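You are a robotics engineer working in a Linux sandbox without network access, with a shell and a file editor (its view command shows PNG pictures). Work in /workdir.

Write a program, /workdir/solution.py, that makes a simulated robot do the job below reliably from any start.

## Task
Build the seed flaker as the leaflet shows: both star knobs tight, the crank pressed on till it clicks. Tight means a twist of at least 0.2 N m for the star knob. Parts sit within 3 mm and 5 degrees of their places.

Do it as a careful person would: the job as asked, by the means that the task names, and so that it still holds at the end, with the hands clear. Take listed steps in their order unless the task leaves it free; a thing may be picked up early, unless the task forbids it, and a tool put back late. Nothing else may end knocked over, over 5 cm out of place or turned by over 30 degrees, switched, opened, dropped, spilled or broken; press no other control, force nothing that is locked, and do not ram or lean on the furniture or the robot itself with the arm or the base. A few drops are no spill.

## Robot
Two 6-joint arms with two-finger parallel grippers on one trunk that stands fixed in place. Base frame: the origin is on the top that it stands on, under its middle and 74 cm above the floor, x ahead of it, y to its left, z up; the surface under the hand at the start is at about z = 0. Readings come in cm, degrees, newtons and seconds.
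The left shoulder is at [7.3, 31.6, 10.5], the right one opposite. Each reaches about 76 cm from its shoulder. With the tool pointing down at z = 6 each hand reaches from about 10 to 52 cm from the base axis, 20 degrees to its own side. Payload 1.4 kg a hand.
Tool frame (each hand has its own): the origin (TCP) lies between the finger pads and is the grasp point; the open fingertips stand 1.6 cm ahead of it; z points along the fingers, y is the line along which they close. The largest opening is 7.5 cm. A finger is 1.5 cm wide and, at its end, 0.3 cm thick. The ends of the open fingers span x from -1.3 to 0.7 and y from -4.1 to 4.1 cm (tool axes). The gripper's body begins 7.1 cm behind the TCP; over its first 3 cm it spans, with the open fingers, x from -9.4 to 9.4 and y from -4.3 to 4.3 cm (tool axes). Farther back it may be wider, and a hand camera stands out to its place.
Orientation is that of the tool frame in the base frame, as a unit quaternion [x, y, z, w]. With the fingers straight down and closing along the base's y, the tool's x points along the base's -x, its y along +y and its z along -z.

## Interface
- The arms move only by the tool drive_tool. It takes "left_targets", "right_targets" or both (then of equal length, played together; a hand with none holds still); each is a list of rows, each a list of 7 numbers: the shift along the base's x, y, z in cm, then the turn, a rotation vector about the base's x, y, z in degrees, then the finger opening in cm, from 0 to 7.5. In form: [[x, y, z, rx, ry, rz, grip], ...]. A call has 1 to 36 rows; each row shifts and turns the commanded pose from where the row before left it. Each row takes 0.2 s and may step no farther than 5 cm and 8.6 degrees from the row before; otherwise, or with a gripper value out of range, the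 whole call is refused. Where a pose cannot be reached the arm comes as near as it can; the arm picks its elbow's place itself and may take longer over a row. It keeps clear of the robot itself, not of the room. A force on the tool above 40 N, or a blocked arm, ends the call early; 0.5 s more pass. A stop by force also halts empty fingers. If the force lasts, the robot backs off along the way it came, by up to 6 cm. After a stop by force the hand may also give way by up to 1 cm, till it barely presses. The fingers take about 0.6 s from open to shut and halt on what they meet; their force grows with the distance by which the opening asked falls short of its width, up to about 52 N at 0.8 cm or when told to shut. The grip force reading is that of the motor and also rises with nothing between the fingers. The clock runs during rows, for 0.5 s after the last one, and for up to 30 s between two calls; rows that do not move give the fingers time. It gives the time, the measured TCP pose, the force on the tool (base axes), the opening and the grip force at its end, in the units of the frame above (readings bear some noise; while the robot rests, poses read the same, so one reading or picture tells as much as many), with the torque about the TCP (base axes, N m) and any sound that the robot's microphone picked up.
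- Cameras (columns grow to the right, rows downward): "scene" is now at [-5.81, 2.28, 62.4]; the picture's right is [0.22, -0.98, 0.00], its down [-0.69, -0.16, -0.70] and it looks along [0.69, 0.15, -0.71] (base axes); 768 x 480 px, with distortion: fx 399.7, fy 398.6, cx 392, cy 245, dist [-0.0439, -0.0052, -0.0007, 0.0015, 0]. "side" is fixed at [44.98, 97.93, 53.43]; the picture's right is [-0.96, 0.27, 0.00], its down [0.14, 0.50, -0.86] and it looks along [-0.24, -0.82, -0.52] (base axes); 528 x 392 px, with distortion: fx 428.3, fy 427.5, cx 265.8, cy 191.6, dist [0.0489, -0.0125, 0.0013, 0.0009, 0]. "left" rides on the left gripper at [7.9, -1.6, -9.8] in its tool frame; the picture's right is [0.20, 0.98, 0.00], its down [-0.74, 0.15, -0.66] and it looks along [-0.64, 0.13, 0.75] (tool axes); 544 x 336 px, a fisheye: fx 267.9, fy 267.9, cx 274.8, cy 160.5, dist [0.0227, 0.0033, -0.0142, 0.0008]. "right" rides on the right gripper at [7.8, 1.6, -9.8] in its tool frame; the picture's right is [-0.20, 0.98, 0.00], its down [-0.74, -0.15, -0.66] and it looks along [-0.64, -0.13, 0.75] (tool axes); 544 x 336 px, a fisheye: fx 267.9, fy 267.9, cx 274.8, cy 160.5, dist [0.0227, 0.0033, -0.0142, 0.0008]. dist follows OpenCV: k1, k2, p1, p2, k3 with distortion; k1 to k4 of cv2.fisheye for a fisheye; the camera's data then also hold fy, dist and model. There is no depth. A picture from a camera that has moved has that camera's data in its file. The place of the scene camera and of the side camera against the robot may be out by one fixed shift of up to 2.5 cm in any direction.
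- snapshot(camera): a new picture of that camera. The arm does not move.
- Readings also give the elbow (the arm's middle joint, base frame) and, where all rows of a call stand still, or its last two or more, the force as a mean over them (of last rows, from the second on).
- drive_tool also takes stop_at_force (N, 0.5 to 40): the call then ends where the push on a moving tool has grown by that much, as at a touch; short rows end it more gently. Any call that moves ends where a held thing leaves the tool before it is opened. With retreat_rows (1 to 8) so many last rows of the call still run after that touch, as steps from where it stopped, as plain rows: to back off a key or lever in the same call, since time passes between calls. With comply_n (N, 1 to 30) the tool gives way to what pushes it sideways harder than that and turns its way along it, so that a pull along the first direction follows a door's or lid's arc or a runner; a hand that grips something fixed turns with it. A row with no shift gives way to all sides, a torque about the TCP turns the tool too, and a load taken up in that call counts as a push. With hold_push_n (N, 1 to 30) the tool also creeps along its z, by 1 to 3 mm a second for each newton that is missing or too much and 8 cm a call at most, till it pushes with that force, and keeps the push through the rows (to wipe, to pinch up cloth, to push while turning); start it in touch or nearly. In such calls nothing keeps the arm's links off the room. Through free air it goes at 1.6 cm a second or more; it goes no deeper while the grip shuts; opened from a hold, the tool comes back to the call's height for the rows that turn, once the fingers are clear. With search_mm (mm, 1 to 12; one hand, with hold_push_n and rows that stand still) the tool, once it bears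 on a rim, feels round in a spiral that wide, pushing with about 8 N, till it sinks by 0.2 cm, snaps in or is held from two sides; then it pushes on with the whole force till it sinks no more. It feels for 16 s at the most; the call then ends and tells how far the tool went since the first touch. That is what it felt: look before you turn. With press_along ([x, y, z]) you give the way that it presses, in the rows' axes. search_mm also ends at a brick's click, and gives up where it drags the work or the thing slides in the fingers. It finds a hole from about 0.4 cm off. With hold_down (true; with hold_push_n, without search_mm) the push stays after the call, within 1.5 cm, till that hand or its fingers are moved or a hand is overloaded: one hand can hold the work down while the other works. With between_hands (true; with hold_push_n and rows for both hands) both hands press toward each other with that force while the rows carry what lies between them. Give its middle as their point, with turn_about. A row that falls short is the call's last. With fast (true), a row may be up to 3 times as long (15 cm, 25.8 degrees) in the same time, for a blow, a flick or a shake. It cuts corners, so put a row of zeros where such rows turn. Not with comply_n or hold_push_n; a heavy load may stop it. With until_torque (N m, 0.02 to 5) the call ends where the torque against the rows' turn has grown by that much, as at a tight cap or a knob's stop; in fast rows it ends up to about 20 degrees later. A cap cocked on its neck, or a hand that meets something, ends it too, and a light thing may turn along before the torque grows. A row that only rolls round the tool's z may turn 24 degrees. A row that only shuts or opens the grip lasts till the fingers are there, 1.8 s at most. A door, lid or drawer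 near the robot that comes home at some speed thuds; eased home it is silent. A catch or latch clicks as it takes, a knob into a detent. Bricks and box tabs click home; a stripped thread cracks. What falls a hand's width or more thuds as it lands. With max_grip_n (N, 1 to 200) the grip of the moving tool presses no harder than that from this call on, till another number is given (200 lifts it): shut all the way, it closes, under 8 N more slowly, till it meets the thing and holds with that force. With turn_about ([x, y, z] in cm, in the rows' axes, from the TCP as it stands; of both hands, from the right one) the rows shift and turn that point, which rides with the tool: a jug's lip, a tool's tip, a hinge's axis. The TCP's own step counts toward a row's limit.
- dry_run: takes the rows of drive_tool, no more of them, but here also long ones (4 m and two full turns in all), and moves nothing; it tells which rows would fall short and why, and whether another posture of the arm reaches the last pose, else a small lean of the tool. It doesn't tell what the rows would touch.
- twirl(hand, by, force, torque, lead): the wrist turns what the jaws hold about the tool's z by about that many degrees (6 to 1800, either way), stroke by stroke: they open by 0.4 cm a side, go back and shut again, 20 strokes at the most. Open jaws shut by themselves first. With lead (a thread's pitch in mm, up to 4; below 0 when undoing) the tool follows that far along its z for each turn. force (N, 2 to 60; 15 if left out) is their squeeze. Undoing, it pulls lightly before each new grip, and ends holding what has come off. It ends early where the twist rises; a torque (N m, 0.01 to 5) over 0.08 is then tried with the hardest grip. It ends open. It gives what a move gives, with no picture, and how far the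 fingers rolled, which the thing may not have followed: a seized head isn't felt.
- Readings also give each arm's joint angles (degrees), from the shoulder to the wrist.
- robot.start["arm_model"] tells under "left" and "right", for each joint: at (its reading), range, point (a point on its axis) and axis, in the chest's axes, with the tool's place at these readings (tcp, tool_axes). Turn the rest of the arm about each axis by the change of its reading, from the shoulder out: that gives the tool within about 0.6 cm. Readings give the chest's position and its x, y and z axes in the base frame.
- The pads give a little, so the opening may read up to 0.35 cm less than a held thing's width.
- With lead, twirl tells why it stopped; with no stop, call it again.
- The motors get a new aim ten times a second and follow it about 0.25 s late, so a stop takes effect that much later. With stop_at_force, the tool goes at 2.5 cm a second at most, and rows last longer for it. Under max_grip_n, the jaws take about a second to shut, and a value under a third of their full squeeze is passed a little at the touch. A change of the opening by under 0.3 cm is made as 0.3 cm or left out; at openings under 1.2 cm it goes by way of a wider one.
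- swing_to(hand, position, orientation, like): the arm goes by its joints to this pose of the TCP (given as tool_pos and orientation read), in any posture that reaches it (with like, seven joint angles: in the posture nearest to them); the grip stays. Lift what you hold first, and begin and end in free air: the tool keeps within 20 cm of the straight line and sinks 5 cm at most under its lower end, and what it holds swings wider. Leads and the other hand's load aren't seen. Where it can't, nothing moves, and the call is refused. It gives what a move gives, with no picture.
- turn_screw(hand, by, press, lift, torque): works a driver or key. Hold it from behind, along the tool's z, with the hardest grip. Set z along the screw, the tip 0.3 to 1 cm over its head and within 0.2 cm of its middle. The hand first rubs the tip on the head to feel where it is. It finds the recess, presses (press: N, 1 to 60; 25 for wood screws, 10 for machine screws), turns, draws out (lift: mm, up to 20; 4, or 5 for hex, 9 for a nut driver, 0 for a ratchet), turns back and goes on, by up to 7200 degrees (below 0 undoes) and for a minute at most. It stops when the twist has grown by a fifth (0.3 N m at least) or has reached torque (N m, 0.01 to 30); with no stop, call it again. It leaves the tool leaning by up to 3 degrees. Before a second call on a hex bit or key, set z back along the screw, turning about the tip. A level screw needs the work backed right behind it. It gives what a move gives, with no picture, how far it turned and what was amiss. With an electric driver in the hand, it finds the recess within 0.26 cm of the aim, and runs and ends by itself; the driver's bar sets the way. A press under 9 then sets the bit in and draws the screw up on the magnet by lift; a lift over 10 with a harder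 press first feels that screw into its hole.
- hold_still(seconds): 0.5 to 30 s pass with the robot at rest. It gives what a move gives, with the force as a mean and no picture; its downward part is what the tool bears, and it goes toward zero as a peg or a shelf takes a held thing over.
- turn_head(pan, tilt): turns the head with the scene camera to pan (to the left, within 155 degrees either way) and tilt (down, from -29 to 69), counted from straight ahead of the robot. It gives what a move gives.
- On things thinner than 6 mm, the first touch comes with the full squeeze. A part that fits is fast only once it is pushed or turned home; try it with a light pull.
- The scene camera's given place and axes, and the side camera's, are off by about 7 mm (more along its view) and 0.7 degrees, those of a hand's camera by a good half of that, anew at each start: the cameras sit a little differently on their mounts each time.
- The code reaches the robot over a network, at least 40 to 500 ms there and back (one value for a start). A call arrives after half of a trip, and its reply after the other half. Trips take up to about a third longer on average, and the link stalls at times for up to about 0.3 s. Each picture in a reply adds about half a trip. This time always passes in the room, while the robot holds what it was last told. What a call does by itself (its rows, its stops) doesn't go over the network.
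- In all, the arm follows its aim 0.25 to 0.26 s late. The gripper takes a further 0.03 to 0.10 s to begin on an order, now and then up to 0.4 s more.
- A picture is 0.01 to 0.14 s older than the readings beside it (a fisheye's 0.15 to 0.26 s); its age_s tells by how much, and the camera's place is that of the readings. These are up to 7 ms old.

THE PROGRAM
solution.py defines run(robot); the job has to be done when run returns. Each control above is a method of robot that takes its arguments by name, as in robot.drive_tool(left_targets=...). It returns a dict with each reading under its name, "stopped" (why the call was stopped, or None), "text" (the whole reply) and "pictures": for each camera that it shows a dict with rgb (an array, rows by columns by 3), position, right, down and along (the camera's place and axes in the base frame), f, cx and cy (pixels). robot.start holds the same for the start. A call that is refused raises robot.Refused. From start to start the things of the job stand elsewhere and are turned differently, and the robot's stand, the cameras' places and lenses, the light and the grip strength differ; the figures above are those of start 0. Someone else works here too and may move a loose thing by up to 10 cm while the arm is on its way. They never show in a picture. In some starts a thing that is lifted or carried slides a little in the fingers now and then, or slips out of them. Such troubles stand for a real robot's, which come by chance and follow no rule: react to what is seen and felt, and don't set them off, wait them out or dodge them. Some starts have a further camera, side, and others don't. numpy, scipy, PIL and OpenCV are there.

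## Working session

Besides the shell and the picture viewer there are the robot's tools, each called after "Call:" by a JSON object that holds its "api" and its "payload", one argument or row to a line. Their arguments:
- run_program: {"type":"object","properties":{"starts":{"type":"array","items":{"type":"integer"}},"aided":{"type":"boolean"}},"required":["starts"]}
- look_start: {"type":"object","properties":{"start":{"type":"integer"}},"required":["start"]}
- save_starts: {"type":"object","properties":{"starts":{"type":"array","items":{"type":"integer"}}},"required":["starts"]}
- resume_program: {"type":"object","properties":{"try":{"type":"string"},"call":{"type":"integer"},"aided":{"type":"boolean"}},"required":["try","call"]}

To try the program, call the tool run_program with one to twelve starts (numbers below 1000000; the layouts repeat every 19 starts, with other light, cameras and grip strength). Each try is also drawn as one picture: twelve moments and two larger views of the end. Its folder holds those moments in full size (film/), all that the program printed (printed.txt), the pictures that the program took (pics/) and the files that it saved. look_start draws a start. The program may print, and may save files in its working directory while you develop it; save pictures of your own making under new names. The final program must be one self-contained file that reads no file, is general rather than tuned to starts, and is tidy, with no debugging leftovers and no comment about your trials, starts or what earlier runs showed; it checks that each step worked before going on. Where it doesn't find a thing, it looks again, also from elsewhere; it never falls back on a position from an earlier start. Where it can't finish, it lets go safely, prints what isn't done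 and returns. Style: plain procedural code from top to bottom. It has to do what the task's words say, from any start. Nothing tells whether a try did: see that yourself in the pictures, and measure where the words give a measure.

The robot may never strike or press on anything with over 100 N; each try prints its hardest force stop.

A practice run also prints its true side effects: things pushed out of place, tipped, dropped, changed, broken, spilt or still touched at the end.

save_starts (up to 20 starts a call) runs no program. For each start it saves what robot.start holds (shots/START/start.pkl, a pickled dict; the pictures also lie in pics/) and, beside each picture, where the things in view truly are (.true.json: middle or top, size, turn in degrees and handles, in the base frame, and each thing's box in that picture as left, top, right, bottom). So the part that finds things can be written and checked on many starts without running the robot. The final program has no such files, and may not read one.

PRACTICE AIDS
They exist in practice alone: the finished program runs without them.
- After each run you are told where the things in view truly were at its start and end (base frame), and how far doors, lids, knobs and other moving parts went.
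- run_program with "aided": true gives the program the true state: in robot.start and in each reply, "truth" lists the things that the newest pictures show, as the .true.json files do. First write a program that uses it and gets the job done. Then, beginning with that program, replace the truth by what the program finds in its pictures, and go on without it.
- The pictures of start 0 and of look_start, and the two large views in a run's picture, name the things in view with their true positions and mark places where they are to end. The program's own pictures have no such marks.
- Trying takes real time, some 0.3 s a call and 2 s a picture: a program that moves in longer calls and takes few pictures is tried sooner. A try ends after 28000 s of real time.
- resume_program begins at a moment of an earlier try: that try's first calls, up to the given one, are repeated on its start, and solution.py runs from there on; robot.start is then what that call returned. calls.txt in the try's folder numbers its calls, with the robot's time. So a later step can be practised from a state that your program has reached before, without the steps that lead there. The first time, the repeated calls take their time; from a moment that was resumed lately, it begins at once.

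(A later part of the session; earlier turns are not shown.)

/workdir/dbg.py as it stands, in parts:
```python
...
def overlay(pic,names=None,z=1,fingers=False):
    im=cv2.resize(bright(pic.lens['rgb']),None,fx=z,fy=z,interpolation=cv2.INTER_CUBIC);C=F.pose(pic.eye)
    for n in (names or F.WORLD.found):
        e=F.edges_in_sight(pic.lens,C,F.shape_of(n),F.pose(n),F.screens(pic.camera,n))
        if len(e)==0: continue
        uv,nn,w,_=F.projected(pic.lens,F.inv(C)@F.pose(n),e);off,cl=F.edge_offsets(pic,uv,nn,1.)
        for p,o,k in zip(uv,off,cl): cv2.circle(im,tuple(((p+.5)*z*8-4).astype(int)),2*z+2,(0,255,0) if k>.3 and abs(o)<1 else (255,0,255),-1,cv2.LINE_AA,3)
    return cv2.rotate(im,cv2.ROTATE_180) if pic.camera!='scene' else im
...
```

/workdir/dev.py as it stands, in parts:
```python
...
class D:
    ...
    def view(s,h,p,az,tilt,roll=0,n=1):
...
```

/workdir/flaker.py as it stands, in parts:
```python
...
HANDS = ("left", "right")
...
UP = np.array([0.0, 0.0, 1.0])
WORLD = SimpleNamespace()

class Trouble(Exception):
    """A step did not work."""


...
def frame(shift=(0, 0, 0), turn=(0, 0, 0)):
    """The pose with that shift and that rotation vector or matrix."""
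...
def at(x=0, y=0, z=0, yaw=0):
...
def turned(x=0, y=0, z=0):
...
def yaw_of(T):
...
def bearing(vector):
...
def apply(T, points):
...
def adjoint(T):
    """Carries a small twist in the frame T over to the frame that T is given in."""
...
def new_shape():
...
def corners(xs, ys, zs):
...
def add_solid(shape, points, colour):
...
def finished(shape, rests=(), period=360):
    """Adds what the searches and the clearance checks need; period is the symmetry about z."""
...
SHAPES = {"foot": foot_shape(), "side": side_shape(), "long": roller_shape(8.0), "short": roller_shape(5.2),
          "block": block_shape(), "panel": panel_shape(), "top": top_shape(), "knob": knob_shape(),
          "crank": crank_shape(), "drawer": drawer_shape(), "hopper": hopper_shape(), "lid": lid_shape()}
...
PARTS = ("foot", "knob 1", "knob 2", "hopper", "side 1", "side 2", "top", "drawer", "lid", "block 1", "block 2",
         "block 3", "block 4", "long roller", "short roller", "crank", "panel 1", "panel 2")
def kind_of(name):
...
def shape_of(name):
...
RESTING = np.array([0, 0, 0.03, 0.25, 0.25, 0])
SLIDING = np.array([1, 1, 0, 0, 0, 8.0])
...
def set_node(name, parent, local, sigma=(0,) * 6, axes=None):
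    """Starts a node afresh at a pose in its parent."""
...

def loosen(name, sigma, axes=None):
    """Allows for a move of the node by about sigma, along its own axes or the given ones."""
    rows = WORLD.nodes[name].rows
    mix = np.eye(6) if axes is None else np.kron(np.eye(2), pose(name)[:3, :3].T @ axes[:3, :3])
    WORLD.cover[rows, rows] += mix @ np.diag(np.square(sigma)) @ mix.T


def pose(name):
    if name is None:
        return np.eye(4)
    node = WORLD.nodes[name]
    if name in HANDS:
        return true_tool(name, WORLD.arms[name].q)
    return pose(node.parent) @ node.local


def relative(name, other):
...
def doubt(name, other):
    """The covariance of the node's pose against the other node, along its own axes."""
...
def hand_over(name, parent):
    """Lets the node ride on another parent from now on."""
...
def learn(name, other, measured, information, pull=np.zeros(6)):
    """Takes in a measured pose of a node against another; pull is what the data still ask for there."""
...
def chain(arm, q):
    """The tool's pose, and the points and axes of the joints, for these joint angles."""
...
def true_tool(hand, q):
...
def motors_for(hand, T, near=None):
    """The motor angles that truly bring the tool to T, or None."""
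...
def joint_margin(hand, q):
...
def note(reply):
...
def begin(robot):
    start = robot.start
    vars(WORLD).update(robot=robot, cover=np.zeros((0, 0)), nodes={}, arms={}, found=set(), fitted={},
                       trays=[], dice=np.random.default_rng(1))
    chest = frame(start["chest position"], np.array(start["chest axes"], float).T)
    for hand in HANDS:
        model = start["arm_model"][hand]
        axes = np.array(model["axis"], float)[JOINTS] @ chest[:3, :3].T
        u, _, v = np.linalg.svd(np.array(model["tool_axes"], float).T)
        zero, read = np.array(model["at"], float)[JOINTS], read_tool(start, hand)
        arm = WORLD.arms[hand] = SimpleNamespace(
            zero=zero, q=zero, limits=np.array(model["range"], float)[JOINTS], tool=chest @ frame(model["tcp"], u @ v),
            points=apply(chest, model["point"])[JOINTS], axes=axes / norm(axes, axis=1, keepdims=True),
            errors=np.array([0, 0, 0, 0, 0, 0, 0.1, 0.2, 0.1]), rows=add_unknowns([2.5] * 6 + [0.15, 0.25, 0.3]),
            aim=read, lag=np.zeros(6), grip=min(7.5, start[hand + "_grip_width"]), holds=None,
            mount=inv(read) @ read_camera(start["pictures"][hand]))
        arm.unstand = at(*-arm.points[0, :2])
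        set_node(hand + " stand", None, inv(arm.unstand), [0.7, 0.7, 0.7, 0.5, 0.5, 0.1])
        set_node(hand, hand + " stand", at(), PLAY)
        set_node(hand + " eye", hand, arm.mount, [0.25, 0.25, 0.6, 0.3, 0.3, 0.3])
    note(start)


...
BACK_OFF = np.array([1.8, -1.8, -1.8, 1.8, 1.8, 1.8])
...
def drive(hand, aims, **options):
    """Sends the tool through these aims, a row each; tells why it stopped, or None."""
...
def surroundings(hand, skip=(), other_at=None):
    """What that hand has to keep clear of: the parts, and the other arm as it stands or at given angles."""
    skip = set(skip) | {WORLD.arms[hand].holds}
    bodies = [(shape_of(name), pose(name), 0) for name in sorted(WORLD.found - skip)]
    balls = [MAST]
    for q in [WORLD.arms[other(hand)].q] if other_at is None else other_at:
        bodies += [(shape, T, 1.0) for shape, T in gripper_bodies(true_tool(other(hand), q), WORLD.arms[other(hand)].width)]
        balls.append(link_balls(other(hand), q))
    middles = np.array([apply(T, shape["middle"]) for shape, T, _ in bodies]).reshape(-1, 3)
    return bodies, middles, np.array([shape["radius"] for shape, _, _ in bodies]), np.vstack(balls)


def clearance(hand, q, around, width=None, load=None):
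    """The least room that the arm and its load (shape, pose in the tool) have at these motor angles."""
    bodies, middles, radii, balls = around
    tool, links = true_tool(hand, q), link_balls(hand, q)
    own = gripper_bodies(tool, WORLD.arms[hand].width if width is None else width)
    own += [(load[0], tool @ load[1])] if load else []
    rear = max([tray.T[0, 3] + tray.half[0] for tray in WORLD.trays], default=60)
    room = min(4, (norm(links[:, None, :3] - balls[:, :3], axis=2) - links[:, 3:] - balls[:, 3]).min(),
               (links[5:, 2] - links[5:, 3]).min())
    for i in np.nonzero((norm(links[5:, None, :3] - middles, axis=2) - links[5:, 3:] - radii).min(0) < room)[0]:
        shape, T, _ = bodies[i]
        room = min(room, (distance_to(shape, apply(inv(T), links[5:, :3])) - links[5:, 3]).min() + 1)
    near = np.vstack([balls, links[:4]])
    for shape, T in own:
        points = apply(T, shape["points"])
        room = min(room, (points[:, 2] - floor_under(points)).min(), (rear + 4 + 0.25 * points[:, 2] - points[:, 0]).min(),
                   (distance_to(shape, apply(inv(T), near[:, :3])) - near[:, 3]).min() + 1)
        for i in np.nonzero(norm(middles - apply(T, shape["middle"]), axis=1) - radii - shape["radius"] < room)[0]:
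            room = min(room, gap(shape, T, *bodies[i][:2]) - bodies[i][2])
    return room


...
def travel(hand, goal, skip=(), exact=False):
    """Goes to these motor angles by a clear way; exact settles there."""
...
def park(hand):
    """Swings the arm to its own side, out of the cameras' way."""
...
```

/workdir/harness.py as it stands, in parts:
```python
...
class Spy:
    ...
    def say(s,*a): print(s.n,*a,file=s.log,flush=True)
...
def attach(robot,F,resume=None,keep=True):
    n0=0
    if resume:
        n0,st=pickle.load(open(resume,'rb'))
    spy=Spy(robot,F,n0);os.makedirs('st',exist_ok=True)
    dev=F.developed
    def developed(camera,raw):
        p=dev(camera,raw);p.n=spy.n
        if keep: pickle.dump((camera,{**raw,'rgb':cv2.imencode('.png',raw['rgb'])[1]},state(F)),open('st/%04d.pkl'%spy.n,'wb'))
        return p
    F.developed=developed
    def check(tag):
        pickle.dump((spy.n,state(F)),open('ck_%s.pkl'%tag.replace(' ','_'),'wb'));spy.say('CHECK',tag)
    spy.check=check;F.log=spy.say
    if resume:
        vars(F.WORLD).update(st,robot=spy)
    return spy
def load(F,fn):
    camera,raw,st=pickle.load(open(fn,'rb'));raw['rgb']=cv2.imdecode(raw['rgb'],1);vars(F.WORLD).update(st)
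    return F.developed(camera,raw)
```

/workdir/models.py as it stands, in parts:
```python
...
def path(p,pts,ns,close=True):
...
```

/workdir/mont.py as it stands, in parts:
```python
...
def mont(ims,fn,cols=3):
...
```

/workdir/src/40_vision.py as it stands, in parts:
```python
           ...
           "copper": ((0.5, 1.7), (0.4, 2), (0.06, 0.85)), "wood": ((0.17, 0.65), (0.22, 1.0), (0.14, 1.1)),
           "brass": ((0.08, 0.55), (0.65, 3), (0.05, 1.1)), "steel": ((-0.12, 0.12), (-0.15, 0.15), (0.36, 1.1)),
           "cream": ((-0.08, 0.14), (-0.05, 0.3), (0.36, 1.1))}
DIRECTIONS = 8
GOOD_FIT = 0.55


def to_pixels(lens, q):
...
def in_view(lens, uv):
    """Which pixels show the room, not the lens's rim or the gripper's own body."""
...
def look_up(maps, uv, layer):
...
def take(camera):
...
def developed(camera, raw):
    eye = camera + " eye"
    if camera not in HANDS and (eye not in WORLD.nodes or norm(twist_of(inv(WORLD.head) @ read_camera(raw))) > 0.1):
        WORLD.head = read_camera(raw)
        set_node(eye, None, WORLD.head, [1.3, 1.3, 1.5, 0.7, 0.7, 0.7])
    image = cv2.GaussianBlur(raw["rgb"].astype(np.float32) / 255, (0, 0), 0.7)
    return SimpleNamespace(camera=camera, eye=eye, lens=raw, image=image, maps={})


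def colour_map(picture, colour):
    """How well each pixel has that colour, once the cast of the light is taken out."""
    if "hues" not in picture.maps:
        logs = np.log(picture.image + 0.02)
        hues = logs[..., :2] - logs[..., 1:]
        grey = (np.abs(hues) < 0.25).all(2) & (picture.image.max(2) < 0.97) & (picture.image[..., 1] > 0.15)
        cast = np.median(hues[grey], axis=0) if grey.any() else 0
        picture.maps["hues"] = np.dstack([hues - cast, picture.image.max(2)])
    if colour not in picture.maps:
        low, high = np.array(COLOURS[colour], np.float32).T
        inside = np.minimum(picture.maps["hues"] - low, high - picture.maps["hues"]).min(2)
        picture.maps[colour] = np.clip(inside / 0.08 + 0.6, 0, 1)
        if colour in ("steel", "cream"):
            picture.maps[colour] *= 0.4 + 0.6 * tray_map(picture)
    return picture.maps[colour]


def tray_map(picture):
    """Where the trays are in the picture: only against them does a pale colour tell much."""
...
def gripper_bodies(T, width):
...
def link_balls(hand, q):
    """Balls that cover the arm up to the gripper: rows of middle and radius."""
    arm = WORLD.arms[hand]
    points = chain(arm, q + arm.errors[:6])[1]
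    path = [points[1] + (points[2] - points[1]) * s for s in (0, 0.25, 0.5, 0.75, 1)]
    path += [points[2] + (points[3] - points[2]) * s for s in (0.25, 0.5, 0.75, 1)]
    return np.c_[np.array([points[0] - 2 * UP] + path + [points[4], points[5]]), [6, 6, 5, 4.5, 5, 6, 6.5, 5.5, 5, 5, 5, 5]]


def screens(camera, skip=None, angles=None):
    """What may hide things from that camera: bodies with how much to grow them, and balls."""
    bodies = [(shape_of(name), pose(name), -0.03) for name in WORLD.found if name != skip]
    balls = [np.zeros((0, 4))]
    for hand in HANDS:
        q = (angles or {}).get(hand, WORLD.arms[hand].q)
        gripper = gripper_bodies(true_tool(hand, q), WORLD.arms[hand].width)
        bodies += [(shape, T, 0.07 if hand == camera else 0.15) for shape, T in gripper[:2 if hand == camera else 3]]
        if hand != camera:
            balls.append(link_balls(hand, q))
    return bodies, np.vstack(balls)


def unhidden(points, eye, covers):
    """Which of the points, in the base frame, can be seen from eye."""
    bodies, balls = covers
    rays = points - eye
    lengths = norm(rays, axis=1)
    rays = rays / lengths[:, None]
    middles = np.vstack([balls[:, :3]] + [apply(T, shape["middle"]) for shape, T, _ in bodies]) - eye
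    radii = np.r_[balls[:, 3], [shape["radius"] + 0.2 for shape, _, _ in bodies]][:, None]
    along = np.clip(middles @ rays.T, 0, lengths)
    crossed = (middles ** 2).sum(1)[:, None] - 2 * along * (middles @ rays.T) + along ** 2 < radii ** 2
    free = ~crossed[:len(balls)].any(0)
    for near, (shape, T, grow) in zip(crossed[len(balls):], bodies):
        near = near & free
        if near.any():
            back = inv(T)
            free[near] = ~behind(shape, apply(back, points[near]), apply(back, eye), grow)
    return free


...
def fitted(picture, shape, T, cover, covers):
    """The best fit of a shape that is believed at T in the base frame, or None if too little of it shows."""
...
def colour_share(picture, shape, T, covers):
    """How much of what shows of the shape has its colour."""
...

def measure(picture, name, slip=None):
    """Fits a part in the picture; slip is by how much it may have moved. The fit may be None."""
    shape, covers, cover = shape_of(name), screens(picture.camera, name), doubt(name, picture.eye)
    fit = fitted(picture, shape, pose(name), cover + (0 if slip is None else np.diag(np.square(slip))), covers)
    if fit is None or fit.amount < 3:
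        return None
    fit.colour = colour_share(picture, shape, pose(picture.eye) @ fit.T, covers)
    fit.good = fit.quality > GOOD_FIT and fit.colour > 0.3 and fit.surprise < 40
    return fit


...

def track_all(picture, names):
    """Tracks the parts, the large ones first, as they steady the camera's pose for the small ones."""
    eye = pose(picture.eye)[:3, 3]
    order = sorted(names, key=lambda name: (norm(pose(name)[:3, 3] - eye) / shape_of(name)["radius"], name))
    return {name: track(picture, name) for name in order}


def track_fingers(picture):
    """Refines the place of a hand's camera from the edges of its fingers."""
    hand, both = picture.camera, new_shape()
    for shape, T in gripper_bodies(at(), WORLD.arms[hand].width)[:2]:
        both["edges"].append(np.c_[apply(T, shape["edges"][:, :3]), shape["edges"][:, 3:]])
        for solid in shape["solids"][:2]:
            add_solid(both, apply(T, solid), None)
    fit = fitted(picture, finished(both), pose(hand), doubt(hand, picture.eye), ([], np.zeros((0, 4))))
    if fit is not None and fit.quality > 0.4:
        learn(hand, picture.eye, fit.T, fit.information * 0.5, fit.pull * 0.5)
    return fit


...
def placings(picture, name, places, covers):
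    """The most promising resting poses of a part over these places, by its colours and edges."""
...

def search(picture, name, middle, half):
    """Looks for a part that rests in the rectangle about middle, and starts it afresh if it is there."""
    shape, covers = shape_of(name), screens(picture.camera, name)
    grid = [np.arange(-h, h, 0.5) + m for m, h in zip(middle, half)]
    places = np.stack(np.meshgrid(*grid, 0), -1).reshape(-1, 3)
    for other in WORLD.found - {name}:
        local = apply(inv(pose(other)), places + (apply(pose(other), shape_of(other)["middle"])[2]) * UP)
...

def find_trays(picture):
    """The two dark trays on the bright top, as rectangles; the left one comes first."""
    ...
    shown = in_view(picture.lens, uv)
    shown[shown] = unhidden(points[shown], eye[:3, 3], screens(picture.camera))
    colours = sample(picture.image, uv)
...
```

View /workdir/v/m.png

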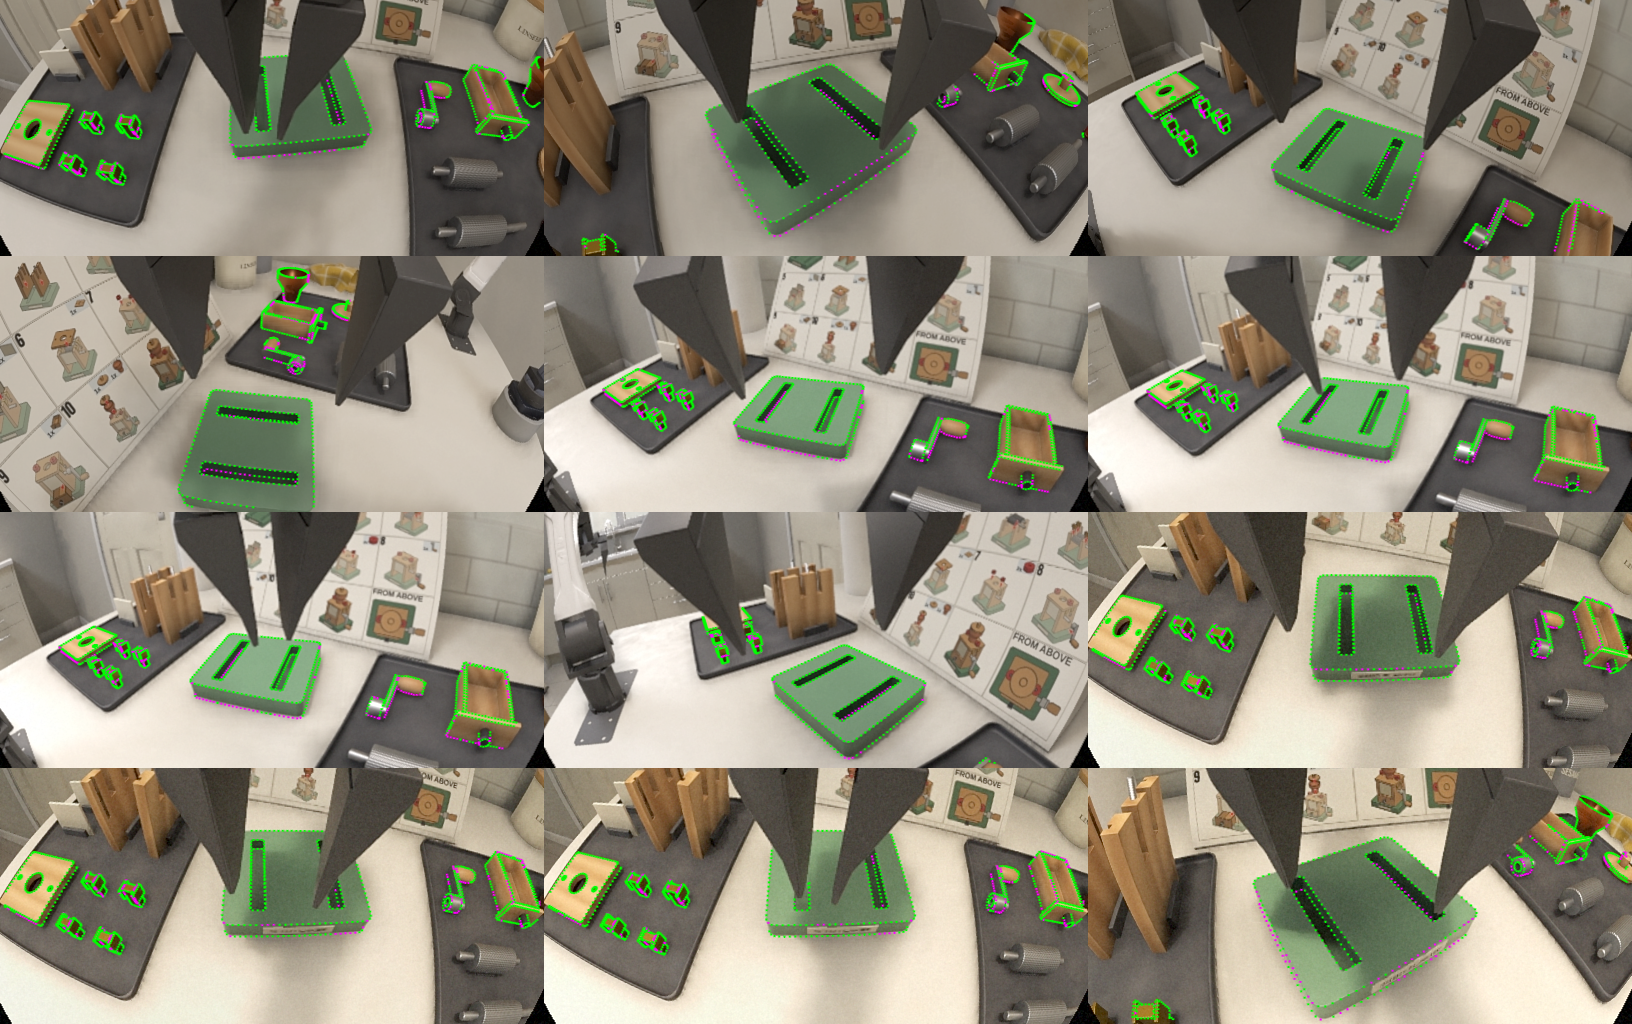

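```bash
cd /workdir; python3 - <<'E'
s=open('src/30_state.py').read()
a=s.index('def loosen');b=s.index('def pose(')
s=s[:a]+'''def spread_of(name, sigma, axes=None):
    """The covariance of a move of the node by about sigma, in its own frame or in the frame axes."""
    mix = np.eye(6) if axes is None else adjoint(inv(pose(name)) @ axes)
    return mix @ np.diag(np.square(sigma)) @ mix.T


def loosen(name, sigma, axes=None):
    rows = WORLD.nodes[name].rows
    WORLD.cover[rows, rows] += spread_of(name, sigma, axes)


def level(T):
    return frame(T[:3, 3])


'''+s[b:]
s=s.replace("trays=[], dice","trays=[], unknown=[], dice")
s=s.replace("aim=read, lag=np.zeros(6),","aim=read, lag=np.zeros(6), planned=zero, course=np.zeros(6),")
open('src/30_state.py','w').write(s)

s=open('src/40_vision.py').read()
s=s.replace('''"steel": ((-0.12, 0.12), (-0.15, 0.15), (0.36, 1.1)),''','''"steel": ((-0.13, 0.13), (-0.16, 0.16), (0.1, 1.1)),''')
s=s.replace('''        if colour in ("steel", "cream"):
            picture.maps[colour] *= 0.4 + 0.6 * tray_map(picture)
''','''        if colour == "cream":
            picture.maps[colour] *= 0.4 + 0.6 * tray_map(picture)
        if colour == "steel":
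            root = np.sqrt(picture.image[..., 1])
            grain = cv2.blur(np.abs(root - cv2.GaussianBlur(root, (0, 0), 2)), (7, 7))
            picture.maps[colour] *= np.clip(grain / 0.008 - 0.5, 0, 1)
''')
s=s.replace('''    return SimpleNamespace(camera=camera, eye=eye, lens=raw, image=image, maps={})
''','''    return SimpleNamespace(camera=camera, eye=eye, lens=raw, image=image, maps={}, robot=robot_screens(camera),
                           taken_from=pose(eye))


def keep(picture, slot):
    """Gives the picture a node of its own, so that it can still be used when the camera has moved on."""
    set_node(f"picture {slot}", picture.eye, at())
    picture.eye = f"picture {slot}"
    hand_over(picture.eye, None)
    return picture
''')
a=s.index('def screens');b=s.index('def unhidden')
s=s[:a]+'''def robot_screens(camera, angles=None):
    """What of the robot may hide things from that camera: bodies with how much to grow them, and balls."""
    own, bodies, balls = [], [], [np.zeros((0, 4))]
    for hand in HANDS:
        q = (angles or {}).get(hand, WORLD.arms[hand].q)
        gripper = gripper_bodies(true_tool(hand, q), WORLD.arms[hand].width)
        if hand == camera:
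            own = [(shape, T, 0.07) for shape, T in gripper[:2]]
        else:
            bodies += [(shape, T, 0.15) for shape, T in gripper]
            balls.append(link_balls(hand, q))
    return own, bodies, np.vstack(balls)


def part_screens(skip=()):
    return [(shape_of(name), pose(name), -0.03) for name in sorted(WORLD.found) if name not in skip]


def screens(picture, name=None):
    """All that may hide that part in the picture."""
    own, bodies, balls = picture.robot
    change = pose(picture.eye) @ inv(picture.taken_from)
    return [(shape, change @ T, grow) for shape, T, grow in own] + bodies + part_screens([name]), balls


'''+s[b:]
s=s.replace('screens(picture.camera, name)','screens(picture, name)').replace('screens(picture.camera)','screens(picture)')
s=s.replace('([], np.zeros((0, 4)))','NOTHING').replace('GOOD_FIT = 0.55\n','GOOD_FIT = 0.55\nNOTHING = [], np.zeros((0, 4))\n')
a=s.index('def measure');b=s.index('def track_all')
s=s[:a]+'''def measure(picture, name, slip=0):
    """Fits a part in the picture, or gives None if too little of it shows; slip is a further covariance."""
    shape, covers = shape_of(name), screens(picture, name)
    fit = fitted(picture, shape, pose(name), doubt(name, picture.eye) + slip, covers)
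    if fit is None or fit.amount < 3:
        return None
    fit.colour = colour_share(picture, shape, pose(picture.eye) @ fit.T, covers)
    fit.quality += SOFT_EDGES.get(kind_of(name), 0)
    fit.good = fit.quality > GOOD_FIT and fit.colour > 0.3 and fit.surprise < 50
    return fit


def slip_of(name):
    """How a part may have shifted unseen: in the fingers, in its seat or on the top."""
    parent = WORLD.nodes[name].parent
    if parent in HANDS:
        return (0.5, 0.1, 0.5, 2, 7, 2), pose(parent) @ at(z=1)
    return ((0.15, 0.15, 0.3, 2, 2, 2) if parent else SLIDING * 0.7), level(pose(name))


def track(picture, name):
    """Refines a part's pose: True if it was seen, False if it isn't where believed, None if out of sight."""
    fit = measure(picture, name)
    if fit is not None and fit.amount > 6 and (fit.quality < 0.72 or not fit.good):
        wide = measure(picture, name, spread_of(name, *slip_of(name)))
        if wide is not None and wide.good and wide.quality > fit.quality + 0.12 and wide.amount > 0.7 * fit.amount:
            loosen(name, *slip_of(name))
            fit = wide
    if fit is not None and fit.good:
        learn(name, picture.eye, fit.T, fit.information, fit.pull)
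    return fit and fit.good


'''+s[b:]
s=s.replace('GOOD_FIT = 0.55\n','GOOD_FIT = 0.55\nSOFT_EDGES = {"long": 0.1, "short": 0.1, "crank": 0.08}\n')
a=s.index('def search');b=s.index('def find_trays')
s=s[:a]+'''def evidence(picture, name):
    """How much the picture speaks for the part being where it is believed, or against it."""
    fit = measure(picture, name)
    if fit is None:
        return 0, None
    return (fit.quality + 0.5 * min(fit.colour, 0.8) - 0.004 * fit.surprise - 0.92) * np.sqrt(fit.amount), fit


def search(pictures, name, middle, half):
    """Looks for a part that rests in the rectangle about middle, and starts it afresh if it is there."""
    WORLD.found.discard(name)
    grid = [np.arange(-h, h, 0.5) + m for m, h in zip(middle, half)]
    places = np.stack(np.meshgrid(*grid, 0), -1).reshape(-1, 3)
    for part in WORLD.found:
        shape = shape_of(part)
        local = apply(inv(pose(part)), places + apply(pose(part), shape["middle"])[2] * UP) - shape["middle"]
        places = places[(np.abs(local) > np.ptp(shape["points"], axis=0) / 2 + 0.7).any(1)]
    hopes = []
    for picture in pictures:
        for T in placings(picture, name, places, screens(picture)):
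            set_node(name, None, T, RESTING + SLIDING * 0.5, level(T))
            merit, fit = evidence(picture, name)
            if merit > 0:
                hopes.append((merit, pose(picture.eye) @ fit.T, T, picture))
    best, best_merit = None, 0.5
    for merit, T, start, source in sorted(hopes, key=lambda hope: -hope[0])[:5]:
        T = at(*T[:2, 3], start[2, 3], yaw_of(T @ inv(start))) @ frame(turn=start[:3, :3])
        set_node(name, None, T, RESTING + SLIDING * 0.3, level(T))
        merit += sum(evidence(picture, name)[0] for picture in pictures if picture is not source)
        if merit > best_merit:
            best, best_merit = (T, source), merit
    if best is None:
        return False
    set_node(name, None, best[0], RESTING + SLIDING * 0.4, level(best[0]))
    WORLD.found.add(name)
    for picture in sorted(pictures, key=lambda picture: picture is not best[1]):
        track(picture, name)
    return best_merit


def label_side(picture):
    """Above zero if the picture shows the foot's label at its front or none at its back, else below."""
    T, eye, vote = pose("foot"), pose(picture.eye), 0
    for s in (-1, 1):
        points = apply(T, corners(np.linspace(-2.4, 2.4, 9), [s * 6.55], (0.95, 1.3, 1.65)))
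        uv = to_pixels(picture.lens, apply(inv(eye), points))
        shown = in_view(picture.lens, uv) & unhidden(points, eye[:3, 3], screens(picture))
        if shown.any():
            area = cv2.contourArea(cv2.convexHull(uv[shown].astype(np.float32)))
            green = look_up(colour_map(picture, "green")[None], uv[shown], 0).mean()
            vote += s * (green - 0.5) * np.sqrt(area)
    return vote


'''+s[b:]
open('src/40_vision.py','w').write(s)

s=open('src/50_motion.py').read()
s=s.replace('''    arm = WORLD.arms[hand]
    return drive(hand, [chain(arm, q - arm.lag)[0] for q in path], **options)
''','''    """Runs through these motor angles; a joint that turns against the way it settles gets its friction's worth more."""
    arm, aims = WORLD.arms[hand], []
    for q in path:
        moved = np.abs(q - arm.planned) > 0.1
        arm.course = np.where(moved, np.sign(q - arm.planned) + np.sign(BACK_OFF), arm.course)
        arm.planned = np.where(moved, q, arm.planned)
        aims.append(chain(arm, q - arm.lag + arm.course * FRICTION)[0])
    return drive(hand, aims, **options)
''')
s=s.replace('MAST = ','FRICTION = np.array([0.25, 0.5, 0.35, 0.35, 0.35, 0.25])\nMAST = ')
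s=s.replace("for name in sorted(WORLD.found - skip)]\n","for name in sorted(WORLD.found - skip)] + WORLD.unknown\n")
s=s.replace('''    bodies, middles, radii, balls = around''','''    bodies, middles, radii, balls = around''')
open('src/50_motion.py','w').write(s)
s=open('dbg.py').read()
s=s.replace('F.screens(pic.camera,n)','F.screens(pic,n)')
open('dbg.py','w').write(s)
E
cat > src/60_looking.py <<'E'
# ----------------------------------------------------------------------------------------- looking

def viewpoint(hand, targets, around, aside=(), distances=(20, 34), covers=None, tries=120):
    """Motor angles from which the hand's camera sees most of each group of target points.

    Views that differ from those out of the places in aside are preferred.
    """
    arm, lens = WORLD.arms[hand], WORLD.robot.start["pictures"][hand] if hand in WORLD.robot.start["pictures"] else None
    lens = WORLD.lenses[hand]
    middle, mount = np.mean([points.mean(0) for points in targets], axis=0), relative(hand + " eye", hand)
    bodies, balls = covers or (part_screens(), NOTHING[1])
    views = []
    for i in range(tries * 6):
        turn, down, pitch, roll = WORLD.dice.uniform((-85, 12, -22, -20), (85, 70, 3, 20))
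        camera = at(*middle, bearing(middle - arm.points[0]) + turn) @ turned(y=90 + down) @ turned(z=90 + roll)
        camera = camera @ at(z=-WORLD.dice.uniform(*distances)) @ turned(x=pitch) @ turned(y=WORLD.dice.uniform(-18, 18))
        q = arm.q if i == 0 else motors_for(hand, camera @ inv(mount))
        if joint_margin(hand, q) < 3:
            continue
        tool = true_tool(hand, q)
        camera = tool @ mount
        fingers = [(shape, T, 0.3) for shape, T in gripper_bodies(tool, 7.5)[:2]]
        shares = [(in_view(lens, to_pixels(lens, apply(inv(camera), points)) * 1.1 - (27, 14))
                   & unhidden(points, camera[:3, 3], (bodies + fingers, balls))).mean() for points in targets]
        ray = (middle - camera[:3, 3]) / norm(middle - camera[:3, 3])
        novelty = min([norm(np.cross(ray, middle - place)) / norm(middle - place) for place in aside], default=1)
        merit = np.prod(np.add(shares, 0.02)) ** (1 / len(shares)) * (0.25 + novelty) / np.sqrt(norm(middle - camera[:3, 3]))
        views.append((merit * (1.25 if i == 0 else 1), q))
        if len(views) >= tries:
            break
    for _, q in sorted(views, key=lambda view: -view[0]):
        if clearance(hand, q, around, 7.5) > 2.5:
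            return q
    return None


def go_and_look(hand, targets, aside=(), distances=(20, 34)):
    """A picture of the target points from a good place, or None if there is none."""
    q = viewpoint(hand, targets, surroundings(hand), aside, distances)
    if q is None:
        return None
    WORLD.arms[hand].grip = 7.5
    travel(hand, q)
    return take(hand)


def tray_points(tray):
    return apply(tray.T, corners(*(np.linspace(2 - h, h - 2, 7) for h in tray.half), (1, 4)))


def bench():
    """The middle and the half sides of the area that the trays span, with a strip in front of them."""
    low = np.min([tray.T[:2, 3] - tray.half for tray in WORLD.trays], axis=0) - (7, 1)
    high = np.max([tray.T[:2, 3] + tray.half for tray in WORLD.trays], axis=0) + 1
    return (low + high) / 2, (high - low) / 2


def survey():
    """Finds the trays and all parts, and learns the errors of the arms and of their cameras on the way."""
    for hand in HANDS:
        park(hand)
    for pan, tilt in ((20, 54), (28, 48), (10, 50)):
        note(WORLD.robot.turn_head(pan=pan, tilt=tilt))
        scene = take("scene")
        WORLD.trays = find_trays(scene)
        if len(WORLD.trays) == 2 and search([scene], "foot", *bench()):
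            break
    else:
        raise Trouble("the foot and the two trays are not in sight")
    for name in PARTS[1:]:
        if kind_of(name) not in ("side", "long", "short", "panel", "crank"):
            search([scene], name, *bench())
    for tray in WORLD.trays:
        shape = new_shape()
        add_solid(shape, corners(*((-h, h) for h in tray.half), (0, 14.5)), None)
        WORLD.unknown.append((finished(shape), tray.T, 0))
    pictures, votes = [], {name: 0 for name in PARTS}
    for hand, tray in zip(HANDS, WORLD.trays):
        foot, places = apply(pose("foot"), SHAPES["foot"]["edges"][::8, :3]) + 0.1 * UP, []
        for targets in ([[foot]] if hand == "left" else []) + [[tray_points(tray)]] * 3:
            picture = go_and_look(hand, targets, places, (26, 42))
            if picture is not None:
                track_fingers(picture)
                for name, seen in track_all(picture, WORLD.found).items():
                    votes[name] += {True: 1, False: -1, None: 0}[seen]
                places.append(pose(picture.eye)[:3, 3])
                pictures.append(keep(picture, len(pictures)))
        if hand == "left":
            park(hand)
    WORLD.unknown = []
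    for name in PARTS:
        if votes[name] <= 0:
            WORLD.found.discard(name)
    for name in PARTS:
        if name not in WORLD.found:
            log("search", name, search(pictures + [scene], name, *bench()))
    vote = sum(label_side(picture) for picture in pictures + [scene])
    log("label", vote, votes)
    if vote < 0:
        set_node("foot", None, pose("foot") @ turned(z=180), RESTING + SLIDING * 0.2)
    return pictures
E
python3 - <<'E'
s=open('/workdir/src/60_looking.py').read()
s=s.replace('''    arm, lens = WORLD.arms[hand], WORLD.robot.start["pictures"][hand] if hand in WORLD.robot.start["pictures"] else None
    lens = WORLD.lenses[hand]
''','''    arm = WORLD.arms[hand]
    lens = arm.lens
''')
open('/workdir/src/60_looking.py','w').write(s)
s=open('/workdir/src/30_state.py').read()
s=s.replace('''            mount=inv(read)''','''            lens=start["pictures"][hand], mount=inv(read)''')
open('/workdir/src/30_state.py','w').write(s)
s=open('/workdir/src/10_geometry.py').read()
s=s.replace('''class Trouble''','''def log(*words):
    pass


class Trouble''')
open('/workdir/src/10_geometry.py','w').write(s)
s=open('/workdir/harness.py').read()
s=s.replace("    F.developed=developed\n",'''    F.developed=developed
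    me=F.measure
    def measure(p,name,slip=0):
        f=me(p,name,slip)
        if f is not None and sys._getframe(1).f_code.co_name=='track':
            spy.say('   ',name,'wide' if np.ndim(slip) else '','q%.2f c%.2f s%.0f a%.0f'%(f.quality,f.colour,f.surprise,f.amount),'' if f.good else 'BAD')
        return f
    F.measure=measure
''')
open('/workdir/harness.py','w').write(s)
E
python3 build.py; cat > solution.py <<'E'
import sys;sys.path.insert(0,'/workdir')
import harness,flaker as F,dbg,time
from flaker import *
def run(robot):
    r=harness.attach(robot,F);begin(r)
    P=survey();r.check('survey')
    dbg.mont([dbg.overlay(p)[80:] for p in P],'survey.png',3)
    print('; '.join(n+(' %.1f,%.1f/%.0f'%(*pose(n)[:2,3],yaw_of(pose(n))) if n in WORLD.found else ' NONE') for n in PARTS),time.time()-r.t0,r.tr)
E
```

```text
(no output)
```

Call:
{"api": "run_program", "payload": {
  "starts": [0,6]
}}

```text
start 0: the program ran to its end; ended at 60 s after 20 calls; force stops 0; side effects: none; picture: runs/010_start0/film.png
truly, at the start (base frame, cm): flaker foot middle [40.7, 20.4, 1.3], turned 85.0 degrees; flaker side middle [44.5, 45.5, 7.0], turned -90.0 degrees; guard panel middle [42.0, 55.2, 3.4], turned -90.0 degrees; bearing block middle [33.0, 44.0, 1.9], turned -90.0 degrees; bearing block middle [27.0, 44.0, 1.9], turned -90.0 degrees; flaker side middle [44.5, 39.0, 7.0], turned 90.0 degrees; guard panel middle [47.5, 55.2, 3.4], turned -90.0 degrees; bearing block middle [33.0, 38.2, 1.9], turned -90.0 degrees; bearing block middle [27.0, 38.2, 1.9], turned -90.0 degrees; long roller middle [26.5, -4.4, 2.0], turned 0.0 degrees; short roller middle [33.2, -3.0, 2.0], turned 0.0 degrees; flaker top middle [30.5, 54.5, 1.9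], turned -90.0 degrees; seed hopper middle [49.7, -21.7, 3.9], turned -171.0 degrees; hopper lid middle [34.8, -22.0, 2.1], turned -90.0 degrees; flake drawer middle [44.4, -11.0, 2.2], turned -90.0 degrees; star knob middle [26.0, -17.5, 1.2], turned -90.0 degrees
truly, at the end (base frame, cm): flaker foot middle [40.7, 20.4, 1.3], turned 85.0 degrees; flaker side middle [44.5, 45.5, 7.0], turned -90.0 degrees; guard panel middle [42.0, 55.2, 3.4], turned -90.0 degrees; bearing block middle [33.0, 44.0, 1.9], turned -90.0 degrees; bearing block middle [27.0, 44.0, 1.9], turned -90.0 degrees; flaker side middle [44.5, 39.0, 7.0], turned 90.0 degrees; guard panel middle [47.5, 55.2, 3.4], turned -90.0 degrees; bearing block middle [33.0, 38.2, 1.9], turned -90.0 degrees; bearing block middle [27.0, 38.2, 1.9], turned -90.0 degrees; long roller middle [26.5, -4.4, 2.0], turned 0.0 degrees; short roller middle [33.2, -3.0, 2.0], turned 0.0 degrees; flaker top middle [30.5, 54.5, 1.9], turned -90.0 degrees; seed hopper middle [49.7, -21.7, 3.9], turned -171.0 degrees; hopper lid middle [34.8, -22.0, 2.1], turned -90.0 degrees; flake drawer middle [44.4, -11.0, 2.2], turned -90.0 degrees; star knob middle [26.0, -17.5, 1.2], turned -90.0 degrees
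foot 42.0,20.4/86; knob 1 27.7,-24.6/-0; knob 2 27.6,-18.0/-0; hopper 51.5,-22.0/-0; side 1 45.5,39.2/91; side 2 45.5,45.7/-90; top 31.3,54.7/91; drawer 42.3,-11.3/-90; lid 36.5,-22.5/-0; block 1 27.9,44.1/91; block 2 28.0,38.3/89; block 3 34.0,38.3/92; block 4 34.0,44.1/88; long roller 27.9,-3.4/-89; short roller 33.9,-3.3/91; crank 41.9,2.3/-89; panel 1 43.6,56.3/91; panel 2 42.3,54.9/90 128.06377983093262 39.231180906295776

start 6: the program ran to its end; ended at 70 s after 20 calls; force stops 0; side effects: none; picture: runs/010_start6/film.png
truly, at the start (base frame, cm): flaker foot middle [33.0, 27.6, 1.3], turned -175.0 degrees; flaker side middle [39.2, 48.3, 7.0], turned -91.0 degrees; guard panel middle [36.9, 58.1, 3.4], turned -91.0 degrees; bearing block middle [27.7, 47.0, 1.9], turned -91.0 degrees; bearing block middle [21.7, 47.1, 1.9], turned -91.0 degrees; flaker side middle [39.1, 41.8, 7.0], turned 89.0 degrees; guard panel middle [42.4, 58.0, 3.4], turned -91.0 degrees; bearing block middle [27.5, 41.2, 1.9], turned -91.0 degrees; bearing block middle [21.5, 41.3, 1.9], turned -91.0 degrees; long roller middle [21.5, 0.6, 2.0], turned 0.0 degrees; short roller middle [28.2, 2.0, 2.0], turned 0.0 degrees; flaker top middle [25.4, 57.6, 1.9], turned -91.0 degrees; seed hopper middle [42.1, -15.9, 3.9], turned -19.0 degrees; hopper lid middle [29.8, -17.0, 2.1], turned -90.0 degrees; flake drawer middle [39.4, -6.0, 2.2], turned -90.0 degrees; star knob middle [21.0, -12.5, 1.2], turned -90.0 degrees
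truly, at the end (base frame, cm): flaker foot middle [33.0, 27.6, 1.3], turned -175.0 degrees; flaker side middle [39.2, 48.3, 7.0], turned -91.0 degrees; guard panel middle [36.9, 58.1, 3.4], turned -91.0 degrees; bearing block middle [27.7, 47.0, 1.9], turned -91.0 degrees; bearing block middle [21.7, 47.1, 1.9], turned -91.0 degrees; flaker side middle [39.1, 41.8, 7.0], turned 89.0 degrees; guard panel middle [42.4, 58.0, 3.4], turned -91.0 degrees; bearing block middle [27.5, 41.2, 1.9], turned -91.0 degrees; bearing block middle [21.5, 41.3, 1.9], turned -91.0 degrees; long roller middle [21.5, 0.6, 2.0], turned 0.0 degrees; short roller middle [28.2, 2.0, 2.0], turned 0.0 degrees; flaker top middle [25.4, 57.6, 1.9], turned -91.0 degrees; seed hopper middle [42.1, -15.9, 3.9], turned -19.0 degrees; hopper lid middle [29.8, -17.0, 2.1], turned -90.0 degrees; flake drawer middle [39.4, -6.0, 2.2], turned -90.0 degrees; star knob middle [21.0, -12.5, 1.2], turned -90.0 degrees
foot 33.1,26.9/-175; knob 1 21.0,-20.0/-0; knob 2 21.1,-13.5/-0; hopper 42.3,-16.9/-0; side 1 39.2,41.1/89; side 2 39.4,47.7/-91; top 25.5,57.0/89; drawer 35.9,-6.9/-90; lid 29.9,-18.0/-0; block 1 21.6,40.7/88; block 2 27.7,40.6/88; block 3 27.8,46.4/87; block 4 21.6,40.7/89; long roller 20.8,1.2/-90; short roller 27.5,1.2/90; crank 35.6,6.7/-90; panel 1 37.9,58.5/89; panel 2 37.1,57.6/89 130.74838376045227 44.88946795463562
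```

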